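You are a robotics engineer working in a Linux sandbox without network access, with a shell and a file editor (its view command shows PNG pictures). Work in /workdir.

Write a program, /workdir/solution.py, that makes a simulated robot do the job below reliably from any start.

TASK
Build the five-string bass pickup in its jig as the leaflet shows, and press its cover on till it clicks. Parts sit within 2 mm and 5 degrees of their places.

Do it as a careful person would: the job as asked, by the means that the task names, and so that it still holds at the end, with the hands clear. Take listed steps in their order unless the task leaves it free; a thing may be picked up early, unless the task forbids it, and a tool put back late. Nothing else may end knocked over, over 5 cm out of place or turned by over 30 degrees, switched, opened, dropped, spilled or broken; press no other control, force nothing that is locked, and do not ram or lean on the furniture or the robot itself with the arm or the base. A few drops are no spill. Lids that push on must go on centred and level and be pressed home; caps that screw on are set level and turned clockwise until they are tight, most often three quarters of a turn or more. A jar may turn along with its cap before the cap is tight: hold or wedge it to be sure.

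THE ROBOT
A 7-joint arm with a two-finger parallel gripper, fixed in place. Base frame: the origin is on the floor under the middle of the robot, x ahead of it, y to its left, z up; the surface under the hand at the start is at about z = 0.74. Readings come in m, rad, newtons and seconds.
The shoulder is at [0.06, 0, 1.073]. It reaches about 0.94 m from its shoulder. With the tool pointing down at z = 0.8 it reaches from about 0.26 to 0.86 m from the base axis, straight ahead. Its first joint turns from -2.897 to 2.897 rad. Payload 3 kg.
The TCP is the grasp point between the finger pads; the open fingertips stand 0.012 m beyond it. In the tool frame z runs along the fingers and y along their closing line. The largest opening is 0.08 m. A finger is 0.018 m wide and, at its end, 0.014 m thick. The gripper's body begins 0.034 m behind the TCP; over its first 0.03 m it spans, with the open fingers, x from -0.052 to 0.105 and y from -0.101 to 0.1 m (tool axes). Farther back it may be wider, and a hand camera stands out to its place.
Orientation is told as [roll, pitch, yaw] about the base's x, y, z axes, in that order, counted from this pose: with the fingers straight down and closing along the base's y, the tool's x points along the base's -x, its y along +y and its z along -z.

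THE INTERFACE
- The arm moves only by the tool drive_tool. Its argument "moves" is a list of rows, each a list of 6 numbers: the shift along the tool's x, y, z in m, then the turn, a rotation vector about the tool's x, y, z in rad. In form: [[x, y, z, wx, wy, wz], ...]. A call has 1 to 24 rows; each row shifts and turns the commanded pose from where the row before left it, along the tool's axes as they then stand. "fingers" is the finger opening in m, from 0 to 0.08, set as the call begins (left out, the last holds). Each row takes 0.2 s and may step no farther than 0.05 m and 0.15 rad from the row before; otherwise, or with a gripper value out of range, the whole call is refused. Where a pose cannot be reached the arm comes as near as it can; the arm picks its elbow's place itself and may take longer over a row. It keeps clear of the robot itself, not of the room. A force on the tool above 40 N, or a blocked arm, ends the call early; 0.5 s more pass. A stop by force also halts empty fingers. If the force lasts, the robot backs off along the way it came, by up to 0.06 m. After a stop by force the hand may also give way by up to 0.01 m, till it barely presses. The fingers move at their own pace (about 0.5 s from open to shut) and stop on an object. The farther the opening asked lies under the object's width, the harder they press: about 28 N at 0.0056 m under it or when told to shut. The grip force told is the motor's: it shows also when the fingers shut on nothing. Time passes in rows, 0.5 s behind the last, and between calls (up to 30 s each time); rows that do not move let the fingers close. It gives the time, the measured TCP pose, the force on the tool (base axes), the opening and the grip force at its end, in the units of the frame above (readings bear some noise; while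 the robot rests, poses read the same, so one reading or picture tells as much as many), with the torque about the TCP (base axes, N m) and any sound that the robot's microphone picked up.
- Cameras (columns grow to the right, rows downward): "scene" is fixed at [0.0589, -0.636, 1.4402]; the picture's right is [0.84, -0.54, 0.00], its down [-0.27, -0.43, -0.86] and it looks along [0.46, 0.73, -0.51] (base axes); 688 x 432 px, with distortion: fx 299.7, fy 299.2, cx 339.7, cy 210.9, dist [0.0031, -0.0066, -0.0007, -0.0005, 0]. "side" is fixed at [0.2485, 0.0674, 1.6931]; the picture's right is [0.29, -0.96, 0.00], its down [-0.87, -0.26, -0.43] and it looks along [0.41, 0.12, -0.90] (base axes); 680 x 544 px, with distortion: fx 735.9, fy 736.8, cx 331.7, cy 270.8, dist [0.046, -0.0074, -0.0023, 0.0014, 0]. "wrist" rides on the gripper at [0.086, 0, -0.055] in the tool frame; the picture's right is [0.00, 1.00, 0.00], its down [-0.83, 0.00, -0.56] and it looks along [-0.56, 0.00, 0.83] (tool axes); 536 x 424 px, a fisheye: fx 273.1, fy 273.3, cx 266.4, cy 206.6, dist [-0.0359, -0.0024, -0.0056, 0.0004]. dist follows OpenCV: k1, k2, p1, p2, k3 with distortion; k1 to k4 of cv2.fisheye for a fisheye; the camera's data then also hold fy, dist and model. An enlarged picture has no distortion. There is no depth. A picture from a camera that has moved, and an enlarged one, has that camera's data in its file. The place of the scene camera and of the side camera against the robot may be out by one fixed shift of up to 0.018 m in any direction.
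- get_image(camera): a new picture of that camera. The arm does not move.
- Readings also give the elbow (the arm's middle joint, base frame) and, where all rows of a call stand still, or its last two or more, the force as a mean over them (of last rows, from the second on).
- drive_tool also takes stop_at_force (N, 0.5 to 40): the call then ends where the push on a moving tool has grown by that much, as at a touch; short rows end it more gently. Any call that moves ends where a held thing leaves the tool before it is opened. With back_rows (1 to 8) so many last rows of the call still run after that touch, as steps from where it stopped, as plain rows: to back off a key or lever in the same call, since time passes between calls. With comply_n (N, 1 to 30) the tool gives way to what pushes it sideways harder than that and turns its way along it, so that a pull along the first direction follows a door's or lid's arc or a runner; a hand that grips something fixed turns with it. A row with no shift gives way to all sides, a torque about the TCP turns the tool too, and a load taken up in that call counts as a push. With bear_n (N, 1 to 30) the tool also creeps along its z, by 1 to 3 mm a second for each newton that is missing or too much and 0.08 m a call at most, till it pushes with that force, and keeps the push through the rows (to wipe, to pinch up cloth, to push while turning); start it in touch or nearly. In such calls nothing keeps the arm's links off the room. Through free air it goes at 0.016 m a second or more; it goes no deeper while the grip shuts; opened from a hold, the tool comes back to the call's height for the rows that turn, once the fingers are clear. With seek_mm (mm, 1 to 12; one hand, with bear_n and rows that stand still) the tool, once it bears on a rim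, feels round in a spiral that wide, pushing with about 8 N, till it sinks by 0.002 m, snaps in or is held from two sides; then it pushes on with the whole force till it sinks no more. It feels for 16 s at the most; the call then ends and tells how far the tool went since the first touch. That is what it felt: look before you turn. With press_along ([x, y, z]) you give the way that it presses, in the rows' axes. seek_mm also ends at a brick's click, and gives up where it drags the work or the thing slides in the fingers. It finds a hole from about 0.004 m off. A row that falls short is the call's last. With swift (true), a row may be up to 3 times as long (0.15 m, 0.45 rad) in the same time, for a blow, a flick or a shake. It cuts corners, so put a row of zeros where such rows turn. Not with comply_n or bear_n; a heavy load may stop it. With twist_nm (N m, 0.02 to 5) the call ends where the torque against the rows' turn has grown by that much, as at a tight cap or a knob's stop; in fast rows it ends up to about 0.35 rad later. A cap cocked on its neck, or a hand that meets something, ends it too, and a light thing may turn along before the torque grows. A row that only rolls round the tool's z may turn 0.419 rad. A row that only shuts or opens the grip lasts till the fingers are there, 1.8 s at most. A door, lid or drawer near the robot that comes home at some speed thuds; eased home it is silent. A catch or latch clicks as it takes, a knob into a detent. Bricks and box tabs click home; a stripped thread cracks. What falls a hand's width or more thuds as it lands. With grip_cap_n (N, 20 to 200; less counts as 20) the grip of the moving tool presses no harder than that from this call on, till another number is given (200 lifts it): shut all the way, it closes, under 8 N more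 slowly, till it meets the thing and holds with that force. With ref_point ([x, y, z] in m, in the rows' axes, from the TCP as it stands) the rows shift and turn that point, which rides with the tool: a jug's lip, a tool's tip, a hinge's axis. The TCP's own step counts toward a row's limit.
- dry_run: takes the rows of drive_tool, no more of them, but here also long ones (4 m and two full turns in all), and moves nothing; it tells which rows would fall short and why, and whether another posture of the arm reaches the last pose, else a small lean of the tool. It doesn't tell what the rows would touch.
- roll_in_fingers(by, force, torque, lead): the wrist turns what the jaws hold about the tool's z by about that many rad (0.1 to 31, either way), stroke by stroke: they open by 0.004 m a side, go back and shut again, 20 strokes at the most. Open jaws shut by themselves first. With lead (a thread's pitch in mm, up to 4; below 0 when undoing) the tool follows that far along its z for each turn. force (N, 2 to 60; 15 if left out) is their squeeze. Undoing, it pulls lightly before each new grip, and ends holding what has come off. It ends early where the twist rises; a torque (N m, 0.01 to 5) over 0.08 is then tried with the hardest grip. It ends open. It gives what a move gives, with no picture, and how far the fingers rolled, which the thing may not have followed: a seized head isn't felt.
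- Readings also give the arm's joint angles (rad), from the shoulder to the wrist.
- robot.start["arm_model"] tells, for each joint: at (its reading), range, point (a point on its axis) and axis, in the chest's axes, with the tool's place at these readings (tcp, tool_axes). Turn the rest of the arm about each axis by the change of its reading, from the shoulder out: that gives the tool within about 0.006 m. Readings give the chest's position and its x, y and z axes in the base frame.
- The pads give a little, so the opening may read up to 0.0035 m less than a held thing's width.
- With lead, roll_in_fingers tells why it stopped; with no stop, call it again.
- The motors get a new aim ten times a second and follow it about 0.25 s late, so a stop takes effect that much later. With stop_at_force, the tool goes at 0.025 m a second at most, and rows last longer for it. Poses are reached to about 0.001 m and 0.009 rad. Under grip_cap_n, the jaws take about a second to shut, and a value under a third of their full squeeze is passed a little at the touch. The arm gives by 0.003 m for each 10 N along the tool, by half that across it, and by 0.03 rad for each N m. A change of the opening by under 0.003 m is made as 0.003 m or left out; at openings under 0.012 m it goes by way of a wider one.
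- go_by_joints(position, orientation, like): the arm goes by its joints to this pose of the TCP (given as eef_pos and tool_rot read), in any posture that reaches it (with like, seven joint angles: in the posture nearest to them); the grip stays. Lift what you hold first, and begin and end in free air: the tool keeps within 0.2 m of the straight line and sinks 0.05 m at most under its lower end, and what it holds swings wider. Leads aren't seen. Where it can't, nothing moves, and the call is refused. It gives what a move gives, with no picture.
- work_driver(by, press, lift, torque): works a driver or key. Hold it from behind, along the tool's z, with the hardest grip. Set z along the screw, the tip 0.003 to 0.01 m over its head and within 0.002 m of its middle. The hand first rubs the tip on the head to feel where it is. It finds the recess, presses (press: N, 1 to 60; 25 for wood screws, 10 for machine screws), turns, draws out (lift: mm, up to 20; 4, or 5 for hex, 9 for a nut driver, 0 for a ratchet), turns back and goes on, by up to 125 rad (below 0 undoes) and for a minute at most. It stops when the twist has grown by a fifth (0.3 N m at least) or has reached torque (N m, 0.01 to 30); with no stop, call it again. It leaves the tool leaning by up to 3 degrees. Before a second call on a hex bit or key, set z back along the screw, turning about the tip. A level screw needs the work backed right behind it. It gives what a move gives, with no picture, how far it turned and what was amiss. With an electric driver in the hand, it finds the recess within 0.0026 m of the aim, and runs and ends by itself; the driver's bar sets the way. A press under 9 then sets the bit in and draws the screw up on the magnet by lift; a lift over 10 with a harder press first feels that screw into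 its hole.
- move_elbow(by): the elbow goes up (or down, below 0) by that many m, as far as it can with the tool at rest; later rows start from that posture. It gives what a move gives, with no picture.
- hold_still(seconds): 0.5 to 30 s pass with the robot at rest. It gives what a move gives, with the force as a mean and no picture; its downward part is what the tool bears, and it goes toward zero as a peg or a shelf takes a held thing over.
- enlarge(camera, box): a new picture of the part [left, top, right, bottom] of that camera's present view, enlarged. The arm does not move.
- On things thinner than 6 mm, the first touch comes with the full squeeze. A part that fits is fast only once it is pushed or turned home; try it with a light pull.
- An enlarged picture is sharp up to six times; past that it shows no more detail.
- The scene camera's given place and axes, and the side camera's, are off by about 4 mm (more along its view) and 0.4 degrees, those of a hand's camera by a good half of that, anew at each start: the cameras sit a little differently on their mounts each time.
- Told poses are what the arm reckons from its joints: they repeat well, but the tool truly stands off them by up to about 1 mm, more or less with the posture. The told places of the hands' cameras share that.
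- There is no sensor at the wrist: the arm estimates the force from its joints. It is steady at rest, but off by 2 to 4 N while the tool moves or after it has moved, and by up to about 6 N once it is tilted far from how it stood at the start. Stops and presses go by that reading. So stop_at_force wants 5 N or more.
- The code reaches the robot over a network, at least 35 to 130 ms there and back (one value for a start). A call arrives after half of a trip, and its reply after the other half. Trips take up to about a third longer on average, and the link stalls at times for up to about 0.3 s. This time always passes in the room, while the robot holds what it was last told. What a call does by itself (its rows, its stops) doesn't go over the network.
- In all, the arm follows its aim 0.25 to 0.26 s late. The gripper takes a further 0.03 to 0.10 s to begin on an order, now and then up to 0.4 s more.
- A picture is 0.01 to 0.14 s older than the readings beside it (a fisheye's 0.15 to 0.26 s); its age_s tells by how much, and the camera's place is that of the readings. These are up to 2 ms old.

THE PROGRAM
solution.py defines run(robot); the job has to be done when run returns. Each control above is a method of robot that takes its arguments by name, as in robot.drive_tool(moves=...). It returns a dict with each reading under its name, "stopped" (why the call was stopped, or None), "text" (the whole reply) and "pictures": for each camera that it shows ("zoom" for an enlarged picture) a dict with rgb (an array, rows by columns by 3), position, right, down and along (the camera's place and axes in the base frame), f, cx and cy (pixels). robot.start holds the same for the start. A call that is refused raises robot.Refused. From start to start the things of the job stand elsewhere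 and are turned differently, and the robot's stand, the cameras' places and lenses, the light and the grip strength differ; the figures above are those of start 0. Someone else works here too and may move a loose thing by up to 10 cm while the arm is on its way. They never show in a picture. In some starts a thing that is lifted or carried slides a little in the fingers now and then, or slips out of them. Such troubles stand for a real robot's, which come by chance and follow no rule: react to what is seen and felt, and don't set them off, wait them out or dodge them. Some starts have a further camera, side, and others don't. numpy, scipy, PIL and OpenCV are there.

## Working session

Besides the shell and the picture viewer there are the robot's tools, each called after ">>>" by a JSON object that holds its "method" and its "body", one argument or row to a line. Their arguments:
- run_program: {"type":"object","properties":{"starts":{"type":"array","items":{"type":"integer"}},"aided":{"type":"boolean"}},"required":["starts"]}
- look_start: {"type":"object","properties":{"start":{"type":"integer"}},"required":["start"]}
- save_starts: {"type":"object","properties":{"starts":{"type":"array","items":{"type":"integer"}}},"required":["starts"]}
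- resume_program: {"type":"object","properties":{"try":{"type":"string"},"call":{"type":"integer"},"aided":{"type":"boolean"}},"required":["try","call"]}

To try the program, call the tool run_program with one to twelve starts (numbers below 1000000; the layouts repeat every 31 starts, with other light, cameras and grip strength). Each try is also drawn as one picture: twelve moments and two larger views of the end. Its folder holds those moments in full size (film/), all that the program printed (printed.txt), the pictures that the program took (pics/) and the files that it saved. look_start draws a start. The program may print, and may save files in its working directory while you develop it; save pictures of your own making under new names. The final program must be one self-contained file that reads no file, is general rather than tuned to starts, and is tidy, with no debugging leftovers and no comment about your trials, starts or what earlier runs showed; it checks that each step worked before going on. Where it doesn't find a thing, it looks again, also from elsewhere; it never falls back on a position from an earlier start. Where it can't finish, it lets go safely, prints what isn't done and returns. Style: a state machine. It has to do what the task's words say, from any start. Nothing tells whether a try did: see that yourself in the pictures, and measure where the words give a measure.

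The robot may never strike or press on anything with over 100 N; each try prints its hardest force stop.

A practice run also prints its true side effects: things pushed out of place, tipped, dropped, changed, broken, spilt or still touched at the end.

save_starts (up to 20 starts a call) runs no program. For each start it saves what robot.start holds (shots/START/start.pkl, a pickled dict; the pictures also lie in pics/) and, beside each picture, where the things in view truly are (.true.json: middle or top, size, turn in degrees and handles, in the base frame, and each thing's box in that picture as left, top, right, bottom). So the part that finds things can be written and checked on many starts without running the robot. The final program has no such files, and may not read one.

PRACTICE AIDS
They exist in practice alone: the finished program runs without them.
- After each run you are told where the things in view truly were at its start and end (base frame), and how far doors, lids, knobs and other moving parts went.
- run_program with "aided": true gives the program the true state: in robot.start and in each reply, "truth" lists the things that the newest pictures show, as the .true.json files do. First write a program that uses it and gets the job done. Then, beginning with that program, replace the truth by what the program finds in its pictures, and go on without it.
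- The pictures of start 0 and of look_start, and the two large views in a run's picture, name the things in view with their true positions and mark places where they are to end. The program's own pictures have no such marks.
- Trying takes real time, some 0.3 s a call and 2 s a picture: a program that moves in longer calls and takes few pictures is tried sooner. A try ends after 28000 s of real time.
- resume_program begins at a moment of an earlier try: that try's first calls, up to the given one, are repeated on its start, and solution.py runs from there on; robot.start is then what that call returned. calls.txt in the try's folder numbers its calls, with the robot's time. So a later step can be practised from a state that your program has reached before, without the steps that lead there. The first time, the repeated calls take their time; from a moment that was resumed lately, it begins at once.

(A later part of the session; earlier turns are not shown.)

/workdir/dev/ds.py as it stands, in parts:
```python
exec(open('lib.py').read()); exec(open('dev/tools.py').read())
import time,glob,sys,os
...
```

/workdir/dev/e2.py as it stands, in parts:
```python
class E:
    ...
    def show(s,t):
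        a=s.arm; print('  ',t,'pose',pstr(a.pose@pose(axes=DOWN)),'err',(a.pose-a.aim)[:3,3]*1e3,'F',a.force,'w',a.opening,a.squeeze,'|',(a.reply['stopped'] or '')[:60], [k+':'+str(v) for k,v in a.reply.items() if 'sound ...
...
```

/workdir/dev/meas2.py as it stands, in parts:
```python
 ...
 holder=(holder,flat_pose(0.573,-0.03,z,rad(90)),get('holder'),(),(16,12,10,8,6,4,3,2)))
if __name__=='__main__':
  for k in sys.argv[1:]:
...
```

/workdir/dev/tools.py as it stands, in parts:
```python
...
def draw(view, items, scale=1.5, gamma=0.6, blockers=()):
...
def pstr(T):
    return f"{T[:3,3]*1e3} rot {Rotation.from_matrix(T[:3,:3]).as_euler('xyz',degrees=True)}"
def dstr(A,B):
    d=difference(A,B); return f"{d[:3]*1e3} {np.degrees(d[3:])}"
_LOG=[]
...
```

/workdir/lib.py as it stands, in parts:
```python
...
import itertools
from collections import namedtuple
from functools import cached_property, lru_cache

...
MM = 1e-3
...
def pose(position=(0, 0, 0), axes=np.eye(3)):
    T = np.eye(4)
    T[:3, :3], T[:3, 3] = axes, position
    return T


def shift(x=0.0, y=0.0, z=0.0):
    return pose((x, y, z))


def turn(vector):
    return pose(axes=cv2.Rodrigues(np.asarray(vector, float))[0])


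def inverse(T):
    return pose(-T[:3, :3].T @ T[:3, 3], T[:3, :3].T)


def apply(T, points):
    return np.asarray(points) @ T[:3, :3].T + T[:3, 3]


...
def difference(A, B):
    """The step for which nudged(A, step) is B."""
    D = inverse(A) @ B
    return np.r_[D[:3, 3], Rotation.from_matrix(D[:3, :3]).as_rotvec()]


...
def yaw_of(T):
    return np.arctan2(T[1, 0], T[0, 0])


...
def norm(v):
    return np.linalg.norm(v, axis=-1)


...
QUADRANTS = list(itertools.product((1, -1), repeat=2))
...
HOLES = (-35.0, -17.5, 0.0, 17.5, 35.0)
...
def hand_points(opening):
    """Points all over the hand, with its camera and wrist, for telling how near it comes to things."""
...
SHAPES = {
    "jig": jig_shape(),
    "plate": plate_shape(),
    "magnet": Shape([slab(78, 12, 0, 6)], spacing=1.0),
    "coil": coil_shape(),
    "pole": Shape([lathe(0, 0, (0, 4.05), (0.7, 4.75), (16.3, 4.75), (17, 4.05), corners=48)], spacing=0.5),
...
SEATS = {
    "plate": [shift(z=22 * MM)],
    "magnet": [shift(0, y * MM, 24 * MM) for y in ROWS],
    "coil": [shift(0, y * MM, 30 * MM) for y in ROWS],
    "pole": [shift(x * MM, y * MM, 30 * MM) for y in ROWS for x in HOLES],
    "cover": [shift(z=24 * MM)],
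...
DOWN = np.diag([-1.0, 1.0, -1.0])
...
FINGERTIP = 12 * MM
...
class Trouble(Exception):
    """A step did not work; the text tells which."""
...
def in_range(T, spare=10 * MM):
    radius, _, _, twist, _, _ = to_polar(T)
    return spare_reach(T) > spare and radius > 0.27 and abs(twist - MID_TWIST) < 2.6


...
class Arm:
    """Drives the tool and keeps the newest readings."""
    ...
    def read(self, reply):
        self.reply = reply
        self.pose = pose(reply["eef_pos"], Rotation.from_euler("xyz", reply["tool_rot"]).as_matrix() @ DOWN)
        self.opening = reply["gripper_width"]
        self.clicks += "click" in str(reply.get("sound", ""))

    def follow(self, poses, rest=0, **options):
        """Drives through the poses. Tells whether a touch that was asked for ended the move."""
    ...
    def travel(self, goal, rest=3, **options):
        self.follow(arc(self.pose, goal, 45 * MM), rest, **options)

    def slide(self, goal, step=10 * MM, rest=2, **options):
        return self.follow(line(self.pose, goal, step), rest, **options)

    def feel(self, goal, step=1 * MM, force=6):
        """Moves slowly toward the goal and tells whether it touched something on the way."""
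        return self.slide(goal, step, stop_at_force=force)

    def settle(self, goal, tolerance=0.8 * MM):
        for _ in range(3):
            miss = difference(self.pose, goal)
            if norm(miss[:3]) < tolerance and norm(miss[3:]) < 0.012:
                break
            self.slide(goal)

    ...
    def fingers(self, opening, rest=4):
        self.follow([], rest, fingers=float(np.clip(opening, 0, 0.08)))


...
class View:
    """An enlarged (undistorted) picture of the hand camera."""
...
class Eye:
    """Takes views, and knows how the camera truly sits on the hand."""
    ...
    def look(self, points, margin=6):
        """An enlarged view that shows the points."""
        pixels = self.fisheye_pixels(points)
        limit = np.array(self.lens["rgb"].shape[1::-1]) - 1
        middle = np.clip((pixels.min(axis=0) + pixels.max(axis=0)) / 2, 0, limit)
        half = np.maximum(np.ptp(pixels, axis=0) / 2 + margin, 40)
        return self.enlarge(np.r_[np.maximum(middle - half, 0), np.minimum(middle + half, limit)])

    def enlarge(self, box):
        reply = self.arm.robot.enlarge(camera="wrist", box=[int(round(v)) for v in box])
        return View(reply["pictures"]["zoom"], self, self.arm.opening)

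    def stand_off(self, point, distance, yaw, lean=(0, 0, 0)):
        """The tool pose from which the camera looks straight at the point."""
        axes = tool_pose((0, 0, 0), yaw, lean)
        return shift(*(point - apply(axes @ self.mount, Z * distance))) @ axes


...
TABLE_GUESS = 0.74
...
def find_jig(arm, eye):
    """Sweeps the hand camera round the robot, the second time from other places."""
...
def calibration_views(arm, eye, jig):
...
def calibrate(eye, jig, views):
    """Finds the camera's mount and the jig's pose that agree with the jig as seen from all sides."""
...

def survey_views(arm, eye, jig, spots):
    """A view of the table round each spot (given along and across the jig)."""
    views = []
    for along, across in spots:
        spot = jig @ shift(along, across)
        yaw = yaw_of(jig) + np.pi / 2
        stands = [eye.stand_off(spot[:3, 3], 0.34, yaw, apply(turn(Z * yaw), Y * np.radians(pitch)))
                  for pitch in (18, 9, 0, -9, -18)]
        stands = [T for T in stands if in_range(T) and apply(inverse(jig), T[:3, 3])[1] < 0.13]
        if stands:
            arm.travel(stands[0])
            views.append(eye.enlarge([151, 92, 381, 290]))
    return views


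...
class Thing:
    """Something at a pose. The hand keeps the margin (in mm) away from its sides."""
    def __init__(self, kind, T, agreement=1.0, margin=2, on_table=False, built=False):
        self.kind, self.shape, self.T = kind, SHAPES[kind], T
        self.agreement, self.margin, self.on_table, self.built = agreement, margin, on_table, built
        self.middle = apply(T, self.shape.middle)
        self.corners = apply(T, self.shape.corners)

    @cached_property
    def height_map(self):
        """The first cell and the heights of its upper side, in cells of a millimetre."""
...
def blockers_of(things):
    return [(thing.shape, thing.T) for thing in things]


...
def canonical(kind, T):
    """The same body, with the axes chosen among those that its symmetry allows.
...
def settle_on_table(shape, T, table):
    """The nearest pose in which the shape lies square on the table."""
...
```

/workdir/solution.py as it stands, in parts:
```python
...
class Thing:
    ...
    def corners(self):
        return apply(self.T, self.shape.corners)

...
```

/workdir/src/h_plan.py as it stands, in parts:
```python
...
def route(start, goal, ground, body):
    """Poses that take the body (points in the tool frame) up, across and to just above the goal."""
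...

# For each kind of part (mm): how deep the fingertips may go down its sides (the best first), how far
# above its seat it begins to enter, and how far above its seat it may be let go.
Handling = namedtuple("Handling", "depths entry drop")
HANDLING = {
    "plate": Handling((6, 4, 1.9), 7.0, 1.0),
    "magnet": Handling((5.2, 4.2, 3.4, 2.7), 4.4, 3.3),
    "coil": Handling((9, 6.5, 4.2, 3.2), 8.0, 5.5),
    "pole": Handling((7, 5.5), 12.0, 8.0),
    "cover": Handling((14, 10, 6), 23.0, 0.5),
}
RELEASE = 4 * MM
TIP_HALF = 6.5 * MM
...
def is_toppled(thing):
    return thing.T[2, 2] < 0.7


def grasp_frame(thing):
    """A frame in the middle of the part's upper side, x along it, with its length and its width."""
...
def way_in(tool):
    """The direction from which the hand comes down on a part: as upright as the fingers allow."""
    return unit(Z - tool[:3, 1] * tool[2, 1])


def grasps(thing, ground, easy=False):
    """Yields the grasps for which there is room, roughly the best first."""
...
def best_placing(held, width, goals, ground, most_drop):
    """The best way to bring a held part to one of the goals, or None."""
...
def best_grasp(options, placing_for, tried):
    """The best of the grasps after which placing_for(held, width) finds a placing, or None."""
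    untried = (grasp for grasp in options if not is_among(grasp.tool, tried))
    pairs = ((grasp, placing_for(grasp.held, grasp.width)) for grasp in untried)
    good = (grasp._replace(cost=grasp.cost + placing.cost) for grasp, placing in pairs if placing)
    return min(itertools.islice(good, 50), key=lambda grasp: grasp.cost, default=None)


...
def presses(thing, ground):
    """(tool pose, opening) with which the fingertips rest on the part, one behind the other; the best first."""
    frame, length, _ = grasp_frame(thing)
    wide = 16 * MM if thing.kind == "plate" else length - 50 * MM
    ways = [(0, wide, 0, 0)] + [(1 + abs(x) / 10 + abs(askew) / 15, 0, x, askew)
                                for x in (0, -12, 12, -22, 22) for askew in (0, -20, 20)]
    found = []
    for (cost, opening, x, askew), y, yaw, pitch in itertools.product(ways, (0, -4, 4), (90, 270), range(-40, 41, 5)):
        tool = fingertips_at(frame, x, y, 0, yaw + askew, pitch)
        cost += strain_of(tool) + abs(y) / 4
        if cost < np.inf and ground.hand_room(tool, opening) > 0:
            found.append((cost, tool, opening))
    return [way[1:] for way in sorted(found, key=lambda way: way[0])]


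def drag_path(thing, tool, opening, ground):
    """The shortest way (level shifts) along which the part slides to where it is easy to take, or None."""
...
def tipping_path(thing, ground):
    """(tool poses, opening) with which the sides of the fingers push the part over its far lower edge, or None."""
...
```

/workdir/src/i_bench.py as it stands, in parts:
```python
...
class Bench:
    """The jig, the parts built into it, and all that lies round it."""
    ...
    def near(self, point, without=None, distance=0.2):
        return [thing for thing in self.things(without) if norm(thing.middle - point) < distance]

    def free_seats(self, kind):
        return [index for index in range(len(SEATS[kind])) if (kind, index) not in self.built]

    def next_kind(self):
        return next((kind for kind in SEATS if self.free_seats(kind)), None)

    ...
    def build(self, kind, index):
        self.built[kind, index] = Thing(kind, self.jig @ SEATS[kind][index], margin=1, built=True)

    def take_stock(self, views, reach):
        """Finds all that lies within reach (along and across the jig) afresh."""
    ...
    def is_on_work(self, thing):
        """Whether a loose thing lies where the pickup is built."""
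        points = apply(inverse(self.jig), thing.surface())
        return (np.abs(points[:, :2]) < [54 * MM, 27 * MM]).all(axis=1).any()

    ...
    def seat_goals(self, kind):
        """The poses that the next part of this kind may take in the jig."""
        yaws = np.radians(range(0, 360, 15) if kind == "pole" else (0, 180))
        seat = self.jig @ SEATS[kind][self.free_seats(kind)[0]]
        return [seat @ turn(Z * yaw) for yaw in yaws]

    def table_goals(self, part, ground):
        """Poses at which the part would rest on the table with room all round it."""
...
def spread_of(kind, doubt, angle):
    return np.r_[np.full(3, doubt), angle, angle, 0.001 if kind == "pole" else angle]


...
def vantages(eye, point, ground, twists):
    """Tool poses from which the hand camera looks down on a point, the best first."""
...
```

```bash
cd /workdir && python - <<'E'
p='src/h_plan.py'; s=open(p).read()
s=s.replace('''# For each kind of part (mm): how deep the fingertips may go down its sides (the best first), how far
# above its seat it begins to enter, and how far above its seat it may be let go.
Handling = namedtuple("Handling", "depths entry drop")
HANDLING = {
    "plate": Handling((6, 4, 1.9), 7.0, 1.0),
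    "magnet": Handling((5.2, 4.2, 3.4, 2.7), 4.4, 3.3),
    "coil": Handling((9, 6.5, 4.2, 3.2), 8.0, 5.5),
    "pole": Handling((7, 5.5), 12.0, 8.0),
    "cover": Handling((14, 10, 6), 23.0, 0.5),
}''','''# For each kind of part (mm): how deep the fingertips may go down its sides (the best first), how far
# above its seat it begins to enter, how far above its seat it may be let go, how well it has to be
# lined up, and the opening with which the fingertips press on it.
Handling = namedtuple("Handling", "depths entry drop play span")
HANDLING = {
    "plate": Handling((6, 4, 1.9), 7.0, 1.0, 0.7, 16),
    "magnet": Handling((5.2, 4.2, 3.4, 2.7), 4.4, 3.3, 0.35, 28),
    "coil": Handling((9, 6.5, 4.2, 3.2), 8.0, 5.5, 0.6, 50),
    "pole": Handling((7, 5.5), 12.0, 8.0, 0.35, 0),
    "cover": Handling((14, 10, 6), 23.0, 0.5, 0.6, 80),
}''')
s=s.replace('''    frame, length, _ = grasp_frame(thing)
    wide = 16 * MM if thing.kind == "plate" else length - 50 * MM
    ways = [(0, wide, 0, 0)] + [(1 + abs(x) / 10 + abs(askew) / 15, 0, x, askew)
                                for x in (0, -12, 12, -22, 22) for askew in (0, -20, 20)]
''','''    frame, length, _ = grasp_frame(thing)
    ways = [(0, HANDLING[thing.kind].span * MM, 0, 0)]
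    ways += [(1 + abs(x) / 10 + abs(askew) / 15, 0, x, askew)
             for x in (0, -12, 12, -22, 22) for askew in (0, -20, 20) if abs(x) * MM < length / 2]
''')
open(p,'w').write(s)
p='src/g_things.py'; s=open(p).read()
s=s.replace('''        self.corners = apply(T, self.shape.corners)

''','''        self.corners = apply(T, self.shape.corners)
        self.close_view = None

''',1)
open(p,'w').write(s)
p='src/a_geom.py'; s=open(p).read()
s=s.replace("from collections import namedtuple\n","from collections import Counter, namedtuple\nfrom enum import Enum\n")
open(p,'w').write(s)
E
cat > src/j_job.py <<'E'


# ---------------------------------------------------------------- the job, as a state machine

State = Enum("State", "LOCATE SURVEY CHOOSE EXAMINE PICK DRAG TIP INSERT SET_DOWN CHECK PRESS RECOVER FINISH END")
# state: how the part is handled; way: the poses for that; then: the state after a pick.
Plan = namedtuple("Plan", "state part way then")

MOST_SETBACKS = 24
MOST_STEPS = 400
# Spots to look at (along and across the jig) and the reach of the search, for each survey in turn.
SURVEYS = [
    ([(a * s, b) for b, s in ((-0.16, 1), (0.0, -1), (0.15, 1)) for a in (-0.32, -0.16, 0, 0.16, 0.32)], (0.40, 0.27)),
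    ([(a * s, b) for b, s in ((-0.24, 1), (-0.1, -1), (0.04, 1), (0.17, -1))
      for a in (-0.4, -0.24, -0.08, 0.08, 0.24, 0.4)], (0.5, 0.33)),
]
# The part that each kind is lined up with.
BASES = {"magnet": "plate", "coil": "plate", "pole": "coil", "cover": "plate"}
FOOTPRINT = np.array([(a * 57, b * 30, 26) for a, b in QUADRANTS]) * MM


class Job:
    """Each state is the method of its name, which gives the next state."""

    def __init__(self, robot):
        self.arm = Arm(robot)
        self.eye = Eye(self.arm)
        self.bench = None
        self.plan = None
        self.held = None
        self.seat = None
        self.failed_tools = []
        self.survey_turn = 0
        self.presses = Counter()
        self.setbacks = []

    # ------------------------------------------------------------ moves that several states use

    def go(self, goal, opening=None):
        body = [hand_points(0.08), hand_points(0.0)]
        if self.held is not None:
            body.append(apply(self.held, self.plan.part.shape.points[::3]))
        options = {} if opening is None else {"fingers": float(opening)}
        way = route(self.arm.pose, goal, self.bench.ground(), np.vstack(body))
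        self.arm.follow(way[:4])
        self.arm.follow(way[4:], **options)
        self.arm.slide(goal, 20 * MM, rest=3, **options)

    def look_from_above(self, points, twists):
        stand = next(vantages(self.eye, points.mean(axis=0), self.bench.ground(), twists), None)
        if stand is None:
            raise Trouble("there is no place to look from")
        self.go(stand, 0.08)
        return self.eye.look(points, 14)

    def let_go(self):
        self.held = None
        self.arm.fingers(self.plan.way.width + RELEASE, rest=4)
        self.arm.rise(20 * MM, 5 * MM)

    def find_in_hand(self, view):
        """Finds how the part sits between the fingers."""
        kind, held = self.plan.part.kind, self.held
        slides = sorted(itertools.product((0, -6, 6, -12, 12), (0, 4, 8), (0, -10, 10, -20, 20)), key=norm)
        steps = [difference(held, shift(x * MM, 0, z * MM) @ turn(Y * np.radians(pitch)) @ held)
                 for x, z, pitch in slides]
        T, agreement = best_fit(kind, view.tool @ held, [view], spread_of(kind, 2 * MM, 0.04), 2.5 * MM, (), steps, 0.55)
        if agreement < 0.35:
            raise Trouble(f"the {kind} does not show in the fingers")
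        self.held = inverse(view.tool) @ T

    def sight_seat(self):
        """Looks at the held part and at its seat. Gives the jig's pose as that seat bears it out."""
        bench, part = self.bench, self.plan.part
        view = self.eye.look(np.vstack([apply(self.arm.pose @ self.held, part.shape.corners), apply(bench.jig, FOOTPRINT)]), 12)
        self.find_in_hand(view)
        in_hand = [(part.shape, view.tool @ self.held)]
        built = list(bench.built.values())
        jig, agreement = best_fit("jig", bench.jig, [view], np.repeat([1.5 * MM, 0.005], 3), 2.5 * MM, in_hand + blockers_of(built))
        if part.kind in BASES:
            base = bench.built[BASES[part.kind], self.seat // len(HOLES)]
            move = jig @ inverse(bench.jig)
            others = [(thing.shape, move @ thing.T) for thing in [bench.frame, *built] if thing is not base]
            spread = [0.6 * MM, 0.6 * MM, 0.2 * MM, 0.002, 0.002, 0.01]
            T, agreement = best_fit(base.kind, move @ base.T, [view], spread, 1.2 * MM, in_hand + others)
            jig = T @ inverse(base.T) @ bench.jig
        if agreement < 0.25:
            raise Trouble(f"the seat for the {part.kind} does not show")
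        return jig

    def centre(self, target):
        """Brings the held part to the target. What the arm's coarse steps leave is made up by a slight tilt."""
        arm, part = self.arm, self.plan.part
        play = HANDLING[part.kind].play * MM
        foot = part.shape.corners[part.shape.corners[:, 2] < 0.1 * MM]
        for attempt in range(8):
            T = arm.pose @ self.held
            misses = apply(target, foot) - apply(T, foot)
            if norm(misses[:, :2]).max() < play * (1 + attempt / 8):
                return
            miss, lever = misses.mean(axis=0) * [1, 1, 0], T[:3, 3] - arm.pose[:3, 3]
            if part.kind == "pole" and norm(miss) < 0.8 * MM:
                arm.slide(shift(*arm.pose[:3, 3]) @ turn(np.cross(lever, miss) / norm(lever) ** 2) @ pose(axes=arm.pose[:3, :3]), rest=3)
            else:
                arm.slide(target @ inverse(self.held), rest=3)

    # ------------------------------------------------------------ the states

    def locate(self):
        rough = find_jig(self.arm, self.eye)
        jig = calibrate(self.eye, rough, calibration_views(self.arm, self.eye, rough))
        if jig is None:
            raise Trouble("the views of the jig do not agree")
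        self.bench = Bench(jig)
        return State.SURVEY

    def survey(self):
        spots, reach = SURVEYS[self.survey_turn % len(SURVEYS)]
        views = []
        for stand in survey_stands(self.eye, self.bench.jig, spots):
            if views:
                self.arm.travel(stand)
            else:
                self.go(stand, 0.08)
            views.append(self.eye.enlarge([151, 92, 381, 290]))
        self.bench.take_stock(views, reach)
        return State.CHOOSE

    def choose(self):
        bench, kind = self.bench, self.bench.next_kind()
        if kind is None:
            return State.FINISH
        wanted = [thing for thing in bench.loose if thing.kind == kind]
        if not wanted:
            self.survey_turn += 1
            raise Trouble(f"no {kind} was found")
        self.plan = next(plans(bench, wanted, self.failed_tools), None)
        if self.plan is None:
            self.failed_tools.clear()
            self.survey_turn += 1
            raise Trouble(f"no {kind} can be reached")
        return self.plan.state if self.plan.part.close_view else State.EXAMINE

    def examine(self):
        part = self.plan.part
        view = self.look_from_above(part.corners, (0, 45, -45, 90, -90, 180))
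        seen = seen_again(part, view, self.bench)
        if seen.agreement < 0.4:
            self.bench.empty_places.append((part.kind, part.middle))
            raise Trouble(f"the {part.kind} is not where it was seen")
        seen.close_view = view
        self.bench.loose[self.bench.loose.index(part)] = seen
        return State.CHOOSE

    def pick(self):
        arm, part, grasp = self.arm, self.plan.part, self.plan.way
        up = way_in(grasp.tool)
        rise = part.corners[:, 2].max() - apply(grasp.tool, Z * FINGERTIP)[2] + 12 * MM
        self.go(shift(*up * rise) @ grasp.tool, grasp.opening)
        tool = self.follow_part(part) @ grasp.tool
        arm.settle(shift(*up * rise) @ tool)
        skims = part.on_table and apply(tool, hand_points(grasp.width))[:, 2].min() < self.bench.table + 1.5 * MM
        touched = arm.feel(shift(*-up * 4 * MM * skims) @ tool, 2 * MM)
        if touched and (arm.pose - tool)[:3, 3] @ up > 2 * MM:
            self.failed_tools.append(tool)
            raise Trouble(f"the fingers met something on their way to the {part.kind}")
        arm.fingers(0, rest=5)
        if not -4.5 * MM < arm.opening - grasp.width < 2 * MM:
            self.failed_tools.append(tool)
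            arm.fingers(grasp.opening)
            raise Trouble(f"the fingers did not get the {part.kind}")
        self.held = grasp.held
        self.bench.loose.remove(part)
        arm.slide(shift(*up * 15 * MM) @ arm.pose, 4 * MM, rest=0)
        return self.plan.then

    def follow_part(self, part):
        """Looks at the part from just above it, and gives the move by which it is off its known pose."""
        view = self.eye.look(part.corners, 14)
        others = blockers_of(self.bench.near(part.middle, without=part))
        spread = spread_of(part.kind, 2 * MM, 0.03)
        if part.on_table:
            upright = np.abs(part.T[2, :3])
            spread *= np.r_[1 - 0.75 * upright, 0.03 + upright]
        T, agreement = best_fit(part.kind, part.T, [view], spread, 3 * MM, others)
        if agreement < 0.3:
            raise Trouble(f"the {part.kind} has been moved")
        if not part.on_table:
            T, _ = best_fit(part.kind, T, [part.close_view, view], spread, 1.5 * MM, others)
        return T @ inverse(part.T)

    def insert(self):
        arm, bench, kind = self.arm, self.bench, self.plan.part.kind
        handling, self.seat = HANDLING[kind], bench.free_seats(kind)[0]
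        ground = bench.ground()

        def placing_now():
            return best_placing(self.held, self.plan.way.width, bench.seat_goals(kind), ground, (handling.drop + 1) * MM)

        def over(goal, height):
            return shift(z=(handling.entry + height) * MM) @ goal

        placing = placing_now()
        self.go(over(placing.goal, 10) @ inverse(self.held))
        self.sight_seat()
        placing = placing_now()
        if placing is None:
            return State.SET_DOWN
        if norm(difference(arm.pose @ self.held, placing.goal)[3:]) > 0.5:
            self.go(over(placing.goal, 10) @ inverse(self.held))
        for offset in ((0, 0), (0, 0), (0.6, 0), (-0.6, 0), (0, 0.6), (0, -0.6)):
            arm.slide(over(placing.goal, 3) @ inverse(self.held), rest=3)
            goal = self.sight_seat() @ inverse(bench.jig) @ placing.goal @ shift(*np.multiply(offset, MM))
            self.centre(over(goal, 3))
            height = (arm.pose @ self.held)[2, 3] - goal[2, 3]
            arm.feel(shift(z=placing.drop - height - 3 * MM) @ arm.pose)
            height = (arm.pose @ self.held)[2, 3] - goal[2, 3]
            if height < (handling.entry + placing.drop / MM) / 2 * MM:
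                bench.build(kind, self.seat)
                self.let_go()
                return State.PRESS if kind == "cover" else State.CHECK
            arm.rise(3 * MM)
        return State.SET_DOWN

    def set_down(self):
        arm, bench, part = self.arm, self.bench, self.plan.part
        ground = bench.ground()
        goals = bench.table_goals(part, ground)
        for most_drop in (1 * MM, 12 * MM):
            placing = best_placing(self.held, self.plan.way.width, goals, ground, most_drop)
            if placing:
                break
        else:
            raise Trouble(f"there is no place to put the {part.kind}")
        self.go(shift(z=25 * MM) @ placing.tool)
        arm.feel(shift(z=-8 * MM) @ placing.tool, 2 * MM)
        T = arm.pose @ self.held
        self.let_go()
        bench.loose.append(Thing(part.kind, canonical(part.kind, settle_on_table(part.shape, T, bench.table))))
        return State.CHOOSE

    def drag(self):
        arm, part = self.arm, self.plan.part
        tool, opening, path = self.plan.way
        self.go(shift(z=25 * MM) @ tool, opening)
        self.follow_part(part)
        if not arm.feel(shift(z=-5 * MM) @ tool, 2 * MM):
            raise Trouble(f"the {part.kind} was not felt")
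        start = shift(z=-1.5 * MM) @ arm.pose
        arm.follow([start] + [shift(*offset) @ start for offset in path], rest=2)
        arm.rise(20 * MM)
        self.bench.loose[self.bench.loose.index(part)] = Thing(part.kind, shift(*path[-1]) @ part.T)
        return State.SURVEY

    def tip(self):
        tools, opening = self.plan.way
        self.go(tools[0], opening)
        move = self.follow_part(self.plan.part)
        if self.arm.feel(move @ tools[1], 2 * MM):
            raise Trouble(f"the fingers met something beside the {self.plan.part.kind}")
        self.arm.follow([move @ tool for tool in tools[2:]], rest=2)
        self.arm.rise(20 * MM)
        return State.SURVEY

    def check(self):
        """Looks at the uppermost layer of the pickup from two sides."""
        bench, kind = self.bench, self.plan.part.kind
        views = [self.look_from_above(bench.frame.corners, twists) for twists in ((-40, 0, -80), (110, 70, 150))]
        for view in views:
            blockers = blockers_of(bench.built.values())
            jig, _ = best_fit("jig", bench.jig, [view], np.repeat([1.5 * MM, 0.005], 3), 2.5 * MM, blockers)
            view.tool = bench.jig @ inverse(jig) @ view.tool
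        for (other, index), thing in list(bench.built.items()):
            if other != kind:
                continue
            steps = [(0, 0, z * MM, 0, 0, 0) for z in (0, 2.5, 5, 8, 12)]
            blockers = blockers_of(bench.near(thing.middle, without=thing, distance=0.08))
            T, agreement = best_fit(kind, thing.T, views, spread_of(kind, 1.5 * MM, 0.05), 2 * MM, blockers, steps, 0.6)
            misses = apply(T, thing.shape.corners) - thing.corners
            if agreement > 0.35 and norm(misses[:, :2]).max() < 2 * MM and np.abs(misses[:, 2]).max() < 1.3 * MM:
                continue
            self.seat = index
            self.presses[kind, index] += 1
            if agreement > 0.35 and norm(misses[:, :2]).max() < 2.5 * MM and self.presses[kind, index] % 2:
                return State.PRESS
            del bench.built[kind, index]
            raise Trouble(f"a {kind} does not sit in its place")
        return State.CHOOSE

    def press(self):
        arm, kind = self.arm, self.plan.part.kind
        thing = self.bench.built[kind, self.seat]
        ways = presses(thing, self.bench.ground(without=thing))
        if not ways:
            raise Trouble(f"there is no room to press on the {kind}")
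        tool, opening = ways[0]
        self.go(shift(z=(HANDLING[kind].entry + 8) * MM) @ tool, opening)
        arm.settle(shift(z=(HANDLING[kind].entry + 8) * MM) @ tool)
        arm.feel(shift(z=-4 * MM) @ tool)
        if kind == "cover":
            arm.feel(shift(z=-14 * MM) @ tool, force=30)
        arm.rise(20 * MM)
        return State.CHECK

    def recover(self):
        if len(self.setbacks) > MOST_SETBACKS:
            return State.FINISH
        if self.bench is None:
            return State.LOCATE
        if self.held is not None and self.arm.opening > 3 * MM:
            return State.SET_DOWN
        self.held = None
        return State.SURVEY

    def finish(self):
        if self.held is not None:
            self.arm.feel(shift(z=self.bench.table - self.arm.pose[2, 3]) @ self.arm.pose, 2 * MM)
            self.let_go()
        self.arm.rise(max(TABLE_GUESS + 0.16 - self.arm.pose[2, 3], 0.01), 20 * MM)
        return State.END

    def report(self):
        missing = {kind: len(self.bench.free_seats(kind) if self.bench else SEATS[kind]) for kind in SEATS}
        if any(missing.values()):
            print("Not done. Not fitted:", ", ".join(f"{count} x {kind}" for kind, count in missing.items() if count))
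            print("Last trouble:", self.setbacks[-1] if self.setbacks else "too many steps")
        else:
            print("The pickup is built and its cover is pressed home.")


def plans(bench, wanted, failed):
    """Yields ways to get on with one of the wanted parts, the most direct first."""
    def carry(part, then):
        ground = bench.ground(without=part)
        if then is State.INSERT:
            goals, drop = bench.seat_goals(part.kind), HANDLING[part.kind].drop * MM
        else:
            goals, drop = bench.table_goals(part, ground), 1 * MM
        grasp = best_grasp(grasps(part, ground), lambda held, width: best_placing(held, width, goals, ground, drop), failed)
        if grasp:
            yield Plan(State.PICK, part, grasp, then)

    def aside(part):
        ground = bench.ground(without=part)
        if is_toppled(part) and part.on_table and part.kind != "pole":
            way = tipping_path(part, ground)
            if way:
                yield Plan(State.TIP, part, way, None)
        yield from carry(part, State.SET_DOWN)
        for tool, opening in presses(part, ground)[:6] if part.kind != "pole" else ():
            path = drag_path(part, tool, opening, ground)
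            if path is not None:
                yield Plan(State.DRAG, part, (tool, opening, path), None)

    parts = [thing for thing in bench.loose if bench.is_on_work(thing)] or wanted
    parts = sorted(map(bench.uppermost, parts), key=lambda part: (not part.close_view, norm(part.middle - bench.jig[:3, 3])))
    for part in parts:
        if part in wanted and not is_toppled(part) and not any(bench.is_on_work(t) for t in bench.loose if t is not part):
            yield from carry(part, State.INSERT)
    for part in parts:
        yield from aside(part)
    neighbours = sorted(bench.loose, key=lambda thing: min(norm(thing.middle - part.middle) for part in parts))
    for part in neighbours[len(parts):len(parts) + 3]:
        yield from aside(part)


def run(robot):
    job = Job(robot)
    state = State.LOCATE
    for step in itertools.count():
        if step == MOST_STEPS:
            state = State.FINISH
        try:
            state = getattr(job, state.name.lower())()
        except (Trouble, robot.Refused) as trouble:
            job.setbacks.append(str(trouble))
            state = State.END if state is State.FINISH else State.RECOVER
        if state is State.END:
            break
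    job.report()
E
python - <<'E'
p='/workdir/src/f_survey.py'; s=open(p).read()
i=s.index('def survey_views')
s=s[:i]+'''def survey_stands(eye, jig, spots):
    """Yields a tool pose from which to view the table round each spot (given along and across the jig)."""
    yaw = yaw_of(jig) + np.pi / 2
    for along, across in spots:
        spot = apply(jig, [along, across, 0])
        for pitch in np.radians((18, 9, 0, -9, -18)):
            stand = eye.stand_off(spot, 0.34, yaw, apply(turn(Z * yaw), Y * pitch))
            if in_range(stand) and apply(inverse(jig), stand[:3, 3])[1] < 0.13:
                yield stand
                break
'''
open(p,'w').write(s)
E
cat > dev/trace.py <<'E'
import time as _t, traceback as _tb, sys as _sys
_LOGF=open('log.txt','w',buffering=1)
def L(*a): print(*a,file=_LOGF)
_JOB=[None]; _CALLS=[0]
def _wrap_state(name):
    f=getattr(Job,name)
    def g(self):
        _JOB[0]=self; t0=_t.process_time()
        L(f'== {name} call{_CALLS[0]} t{self.arm.reply["clock"]:.0f}', (self.plan.part.kind if self.plan else ''))
        try: r=f(self)
        except Trouble as e:
            L('   TROUBLE',e); print(f'T[{name} c{_CALLS[0]}] {str(e)[:70]}'); raise
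        except Exception as e:
            L(_tb.format_exc()); print('EXC',name,repr(e)[:200]); _dump(); raise
        b=self.bench
        if name=='locate': L('   jig',pstr(b.jig),'mount',dstr(self.eye.told_mount,self.eye.mount))
        if name=='survey':
            for t in b.stands+b.leaflet+b.loose: L('   ',t.kind,t.middle*1e3,f'{t.agreement:.2f}',t.on_table,'toppled' if is_toppled(t) else '')
        if name=='choose' and self.plan and r is not State.FINISH:
            p=self.plan; L('   ',p.state.name,p.then,p.part.kind,p.part.middle*1e3,f'{_t.process_time()-t0:.1f}s')
            if p.state is State.PICK: L('    held',pstr(p.way.held@pose(axes=DOWN)),'open',round(p.way.opening*1e3))
        if name in('drag','tip','set_down','press'): print(f'{name}({self.plan.part.kind})',end=' ')
        if name=='finish': _dump(); print(f'calls {_CALLS[0]} clock {self.arm.reply["clock"]:.0f} clicks {self.arm.clicks}')
        return r
    setattr(Job,name,g)
for _s in State:
    if _s is not State.END: _wrap_state(_s.name.lower())
def _dump():
    j=_JOB[0]
    if j and j.bench: _pk.dump(dict(jig=j.bench.jig,told=j.eye.told_mount,mount=j.eye.mount),open('cal.pkl','wb'))
_vinit2=View.__init__
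def _vi2(self,picture,eye,opening):
    _vinit2(self,picture,eye,opening); _LOG[-1]=None; _CALLS[0]+=1
    p=dict(picture); p['rgb']=cv2.imencode('.jpg',picture['rgb'],[cv2.IMWRITE_JPEG_QUALITY,97])[1]
    _pk.dump((p,opening,eye.told_mount,eye.mount),open(f'v{self.n:03d}.pkl','wb'))
View.__init__=_vi2
_read=Arm.read
def _rd(self,reply):
    _read(self,reply); _CALLS[0]+=1
    extra={k:v for k,v in reply.items() if k not in ('pictures','text','stopped','eef_pos','tool_rot','wrist_force','ft_torque','gripper_width','finger_force','clock') and 'joint' not in k and 'chest' not in k and 'elbow' not in k and k!='arm_model'}
    if extra or 'click' in reply.get('text','') or 'thud' in reply.get('text',''): L('      EXTRA',str(extra)[:300],'|',[l for l in reply.get('text','').split('\n') if 'click' in l or 'thud' in l][:2])
Arm.read=_rd
_feel=Arm.feel
def _fl(self,goal,step=1*MM,force=6):
    r=_feel(self,goal,step,force); L('      feel',r,'left',(goal-self.pose)[:3,3]*1e3,'F',np.array(self.reply['wrist_force'])); return r
Arm.feel=_fl
_fing=Arm.fingers
def _fg(self,opening,rest=4):
    _fing(self,opening,rest); L(f'      fingers {opening*1e3:.1f} -> {self.opening*1e3:.1f} z {self.pose[2,3]*1e3:.1f}')
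Arm.fingers=_fg
_bf=best_fit
def best_fit(kind,guess,views,spread,doubt,blockers,steps=((0,)*6,),enough=0.7):
    T,q=_bf(kind,guess,views,spread,doubt,blockers,steps,enough)
    L(f'      fit {kind} v{[v.n for v in views]} {dstr(guess,T)} {q:.2f}')
    for v in views[-1:]: _pk.dump((kind,guess,T,v.tool,[(k,B) for sh,B in blockers for k in SHAPES if SHAPES[k] is sh]),open(f'v{v.n:03d}.pkl','ab'))
    return T,q
_sa=seen_again
def seen_again(part,view,bench):
    t=_sa(part,view,bench); L(f'      seen {part.kind} v{view.n} {(t.middle-part.middle)*1e3} {t.agreement:.2f} {t.on_table} tilt {np.degrees(np.arccos(min(1,t.T[2,2]))):.1f}')
    _pk.dump((part.kind,part.T,t.T,view.tool,[]),open(f'v{view.n:03d}.pkl','ab')); return t
_centre=Job.centre
def _ce(self,target):
    c=_CALLS[0]; _centre(self,target); L(f'      centred in {_CALLS[0]-c}:',dstr(target,self.arm.pose@self.held)); self._target=target
Job.centre=_ce
_lg=Job.let_go
def _lg2(self):
    if self.held is not None and hasattr(self,'_target'): L('      let go at',dstr(shift(z=-(HANDLING[self.plan.part.kind].entry+3)*MM)@self._target,self.arm.pose@self.held))
    _lg(self)
Job.let_go=_lg2
E
cat > dev/show.py <<'E'
"""python dev/show.py rundir n [n...] -> v/a.png"""
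exec(open('lib.py').read()); exec(open('dev/tools.py').read())
import sys
def load(d,n):
    f=open(f'{d}/v{int(n):03d}.pkl','rb'); p,op,told,mount=_pk.load(f); p['rgb']=cv2.imdecode(p['rgb'],1)
    class E: pass
    e=E(); e.told_mount=told; e.mount=mount; v=View(p,e,op); fits=[]
    while True:
        try: fits.append(_pk.load(f))
        except EOFError: break
    return v,fits
if __name__=='__main__':
    ims=[]
    for n in sys.argv[2:]:
        plain=n.endswith('p'); v,fits=load(sys.argv[1],n.rstrip('p'))
        if fits: v.tool=fits[-1][3]
        im=draw(v,[] if plain else [(SHAPES[k],T) for k,g,T,_,_ in fits],scale=1.0 if len(sys.argv)>4 else 1.4)
        cv2.putText(im,n,(5,20),0,0.7,(255,255,255),2); ims.append(im)
    H=max(i.shape[0] for i in ims); W=max(i.shape[1] for i in ims); c=min(len(ims),2 if len(ims)<5 else 3)
    out=np.zeros((H*-(-len(ims)//c),W*c,3),np.uint8)
    for k,i in enumerate(ims): out[k//c*H:k//c*H+i.shape[0],k%c*W:k%c*W+i.shape[1]]=i
    cv2.imwrite('v/a.png',out)
E
python build.py dev/tools.py dev/trace.py && echo ok
```

```text
ok
```

>>> {"method": "run_program", "body": {
  "starts": [93]
}}

```text
start 93: the program ran to its end; ended at 1244 s after 816 calls; force stops 0; side effects: none; picture: runs/018_start93/film.png
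truly, at the start (base frame, m): brass baseplate middle [0.736, 0.428, 0.748], turned -11.0 degrees; bar magnet middle [0.535, 0.255, 0.743], turned 5.0 degrees; pickup coil middle [0.7, 0.083, 0.746], turned 46.0 degrees; bar magnet middle [0.515, 0.42, 0.756], turned 104.0 degrees; pickup coil middle [0.717, 0.233, 0.746], turned -118.0 degrees; steel pole middle [0.644, -0.03, 0.748], turned -106.0 degrees; steel pole middle [0.491, 0.173, 0.748], turned 35.0 degrees; steel pole middle [0.663, 0.26, 0.748], turned 84.0 degrees; steel pole middle [0.778, 0.135, 0.748], turned 90.0 degrees; steel pole middle [0.762, -0.066, 0.748], turned 155.0 degrees; steel pole middle [0.646, -0.124, 0.748], turned 119.0 degrees; steel pole middle [0.775, -0.098, 0.748], turned 48.0 degrees; steel pole middle [0.653, 0.005, 0.748], turned 134.0 degrees; steel pole middle [0.468, -0.053, 0.748], turned -169.0 degrees; steel pole middle [0.637, -0.081, 0.748], turned -170.0 degrees; pickup cover middle [0.49, 0.096, 0.75], turned -87.0 degrees
truly, at the end (base frame, m): brass baseplate middle [0.736, 0.428, 0.748], turned -11.0 degrees; bar magnet middle [0.535, 0.255, 0.743], turned 5.0 degrees; pickup coil middle [0.7, 0.083, 0.746], turned 46.0 degrees; bar magnet middle [0.515, 0.42, 0.756], turned 104.0 degrees; pickup coil middle [0.717, 0.233, 0.746], turned -118.0 degrees; steel pole middle [0.644, -0.03, 0.748], turned -106.0 degrees; steel pole middle [0.491, 0.173, 0.748], turned 35.0 degrees; steel pole middle [0.663, 0.26, 0.748], turned 84.0 degrees; steel pole middle [0.778, 0.135, 0.748], turned 90.0 degrees; steel pole middle [0.762, -0.066, 0.748], turned 155.0 degrees; steel pole middle [0.646, -0.124, 0.748], turned 119.0 degrees; steel pole middle [0.775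, -0.098, 0.748], turned 48.0 degrees; steel pole middle [0.653, 0.005, 0.748], turned 134.0 degrees; steel pole middle [0.468, -0.053, 0.748], turned -169.0 degrees; steel pole middle [0.637, -0.081, 0.748], turned -170.0 degrees; pickup cover middle [0.49, 0.096, 0.75], turned -87.0 degrees
T[examine c48] there is no clear way for the hand
T[examine c80] there is no clear way for the hand
T[examine c112] there is no clear way for the hand
T[examine c144] there is no clear way for the hand
T[examine c176] there is no clear way for the hand
T[examine c208] there is no clear way for the hand
T[examine c240] there is no clear way for the hand
T[examine c272] there is no clear way for the hand
T[examine c304] there is no clear way for the hand
T[examine c336] there is no clear way for the hand
T[examine c368] there is no clear way for the hand
T[examine c400] there is no clear way for the hand
T[examine c432] there is no clear way for the hand
T[examine c464] there is no clear way for the hand
T[examine c496] there is no clear way for the hand
T[examine c528] there is no clear way for the hand
T[examine c560] there is no clear way for the hand
T[examine c592] there is no clear way for the hand
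T[examine c624] there is no clear way for the hand
T[examine c656] there is no clear way for the hand
T[examine c688] there is no clear way for the hand
T[examine c720] there is no clear way for the hand
T[examine c752] there is no clear way for the hand
T[examine c784] there is no clear way for the hand
T[examine c816] there is no clear way for the hand
calls 817 clock 1244 clicks 0
Not done. Not fitted: 1 x plate, 2 x magnet, 2 x coil, 10 x pole, 1 x cover
Last trouble: there is no clear way for the hand
```

```bash
cd /workdir && head -c 3500 runs/018_start93/log.txt; head -30 runs/018_start93/calls.txt | cut -c1-150
```

```text
== locate call1 t0 
      EXTRA {'mean force': [-0.14, 0.34, -0.45]} | []
      EXTRA {'mean force': [1.13, 1.37, -0.7]} | []
      EXTRA {'mean force': [0.85, 1.64, 0.01]} | []
      EXTRA {'mean force': [-0.4, -0.37, 0.41]} | []
      EXTRA {'mean force': [-0.18, 1.52, -0.65]} | []
      EXTRA {'mean force': [0.21, -0.3, -1.28]} | []
      EXTRA {'mean force': [0.73, 1.54, -1.21]} | []
   jig [597.8  160.25 740.99] rot [  0.     0.   -90.03] mount [-0.58 -0.31 -0.23] [-0.07 -0.09  0.27]
== survey call15 t20 
      EXTRA {'mean force': [-0.24, -1.74, -0.19]} | []
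      EXTRA {'mean force': [0.59, -0.89, -0.35]} | []
      EXTRA {'mean force': [-0.17, -1.22, 0.0]} | []
      EXTRA {'mean force': [0.16, -0.87, 0.42]} | []
      EXTRA {'mean force': [-0.18, -1.16, 0.5]} | []
      EXTRA {'mean force': [0.55, -1.47, 0.09]} | []
      EXTRA {'mean force': [0.48, -1.65, -0.05]} | []
      EXTRA {'mean force': [0.31, -0.42, 0.52]} | []
      EXTRA {'mean force': [-0.28, -0.79, 0.15]} | []
      EXTRA {'mean force': [0.51, -0.57, 0.71]} | []
      EXTRA {'mean force': [1.24, 0.32, -0.43]} | []
      EXTRA {'mean force': [0.11, -0.91, -0.81]} | []
      EXTRA {'mean force': [0.29, -1.25, 0.1]} | []
      EXTRA {'mean force': [0.01, -1.9, 0.57]} | []
      EXTRA {'mean force': [0.56, -1.57, -0.29]} | []
    tray [544.03 388.54 748.36] 0.79 True 
    holder [573.49 -30.09 747.56] 0.95 True 
    leaflet [889.92 174.53 871.87] 1.00 False toppled
    plate [736.39 427.99 748.25] 0.85 True 
    cover [490.51  95.29 751.09] 0.85 True 
    coil [717.05 233.09 747.26] 0.89 True 
    coil [700.2   83.1  747.07] 0.89 True 
    magnet [535.28 254.85 743.91] 0.90 True 
    magnet [515.16 420.23 757.19] 0.88 False 
    pole [653.07   4.79 749.36] 0.68 True 
    pole [774.96 -98.2  749.24] 0.67 True 
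    pole [777.97 134.56 749.42] 0.66 True 
    pole [762.7  -66.46 749.27] 0.64 True 
    pole [468.6  -53.53 749.11] 0.62 True 
    pole [490.89 172.74 749.48] 0.61 True 
    pole [637.51 -81.57 749.02] 0.60 True 
    pole [644.32 -29.87 749.13] 0.59 True 
    pole [663.01 260.08 749.39] 0.59 True 
    pole [ 646.32 -124.3   749.21] 0.59 True 
== choose call48 t58 
    PICK State.INSERT plate [736.39 427.99 748.25] 0.2s
    held [24.   0.  12.1] rot [0. 0. 0.] open 65
== examine call48 t58 plate
   TROUBLE there is no clear way for the hand
== recover call48 t58 plate
== survey call48 t58 plate
      EXTRA {'mean force': [-0.08, -1.08, 0.04]} | []
      EXTRA {'mean force': [-0.24, -0.93, -0.08]} | []
      EXTRA {'mean force': [-0.42, -1.36, -0.19]} | []
      EXTRA {'mean force': [0.85, -1.33, -0.08]} | []
      EXTRA {'mean force': [0.73, -1.44, 0.44]} | []
      EXTRA {'mean force': [0.98, -0.91, 0.27]} | []
      EXTRA {'mean force': [0.41, -0.61, 0.6]} | []
      EXTRA {'mean force': [0.01, -0.64, 0.36]} | []
      EXTRA {'mean force': [-0.21, -0.52, 0.38]} | []
      EXTRA {'mean force': [0.38, -0.68, 0.18]} | []
      EXTRA {'mean force': [1.47, 0.27, -0.46]} | []
      EXTRA {'mean force': [0.31, -0.88, -0.06]} | []
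      EXTRA {'mean force': [-0.3, -1.27, 0.11]} | []
      EXTRA {'mean force': [-0.1, -1.61, 0.88]} | []
      EXTRA {'mean force': [0.7, -1.12, 0.02]} | []
    tray [543.92 388.47 748.52] 0.77 True 
    holder [573.66 -30.14 747.33] 0.97 True 
    leaflet [889.92 180.53 871.87] 1.00 False toppled
    plate [736.06 428.01 748.72] 0.85 True 
    cover [490.64  95.35 750.97] 0.88 True 
    coil [717.19 233.2  747.24] 0.87 True 
    coil [700.1 1.9 s drive_tool
2 2.0 s enlarge
3 4.5 s drive_tool
4 4.5 s enlarge
5 7.9 s drive_tool
6 7.9 s enlarge
7 10.5 s drive_tool
8 10.5 s enlarge
9 14.1 s drive_tool
10 14.1 s enlarge
11 16.7 s drive_tool
12 16.7 s enlarge
13 19.7 s drive_tool
14 19.7 s enlarge
15 21.9 s drive_tool
16 27.3 s drive_tool
17 28.8 s drive_tool
18 30.1 s drive_tool
19 30.2 s enlarge
20 32.1 s drive_tool
21 32.2 s enlarge
22 34.2 s drive_tool
23 34.3 s enlarge
24 36.2 s drive_tool
25 36.3 s enlarge
26 38.2 s drive_tool
27 38.3 s enlarge
28 40.2 s drive_tool
29 40.3 s enlarge
30 42.2 s drive_tool
```

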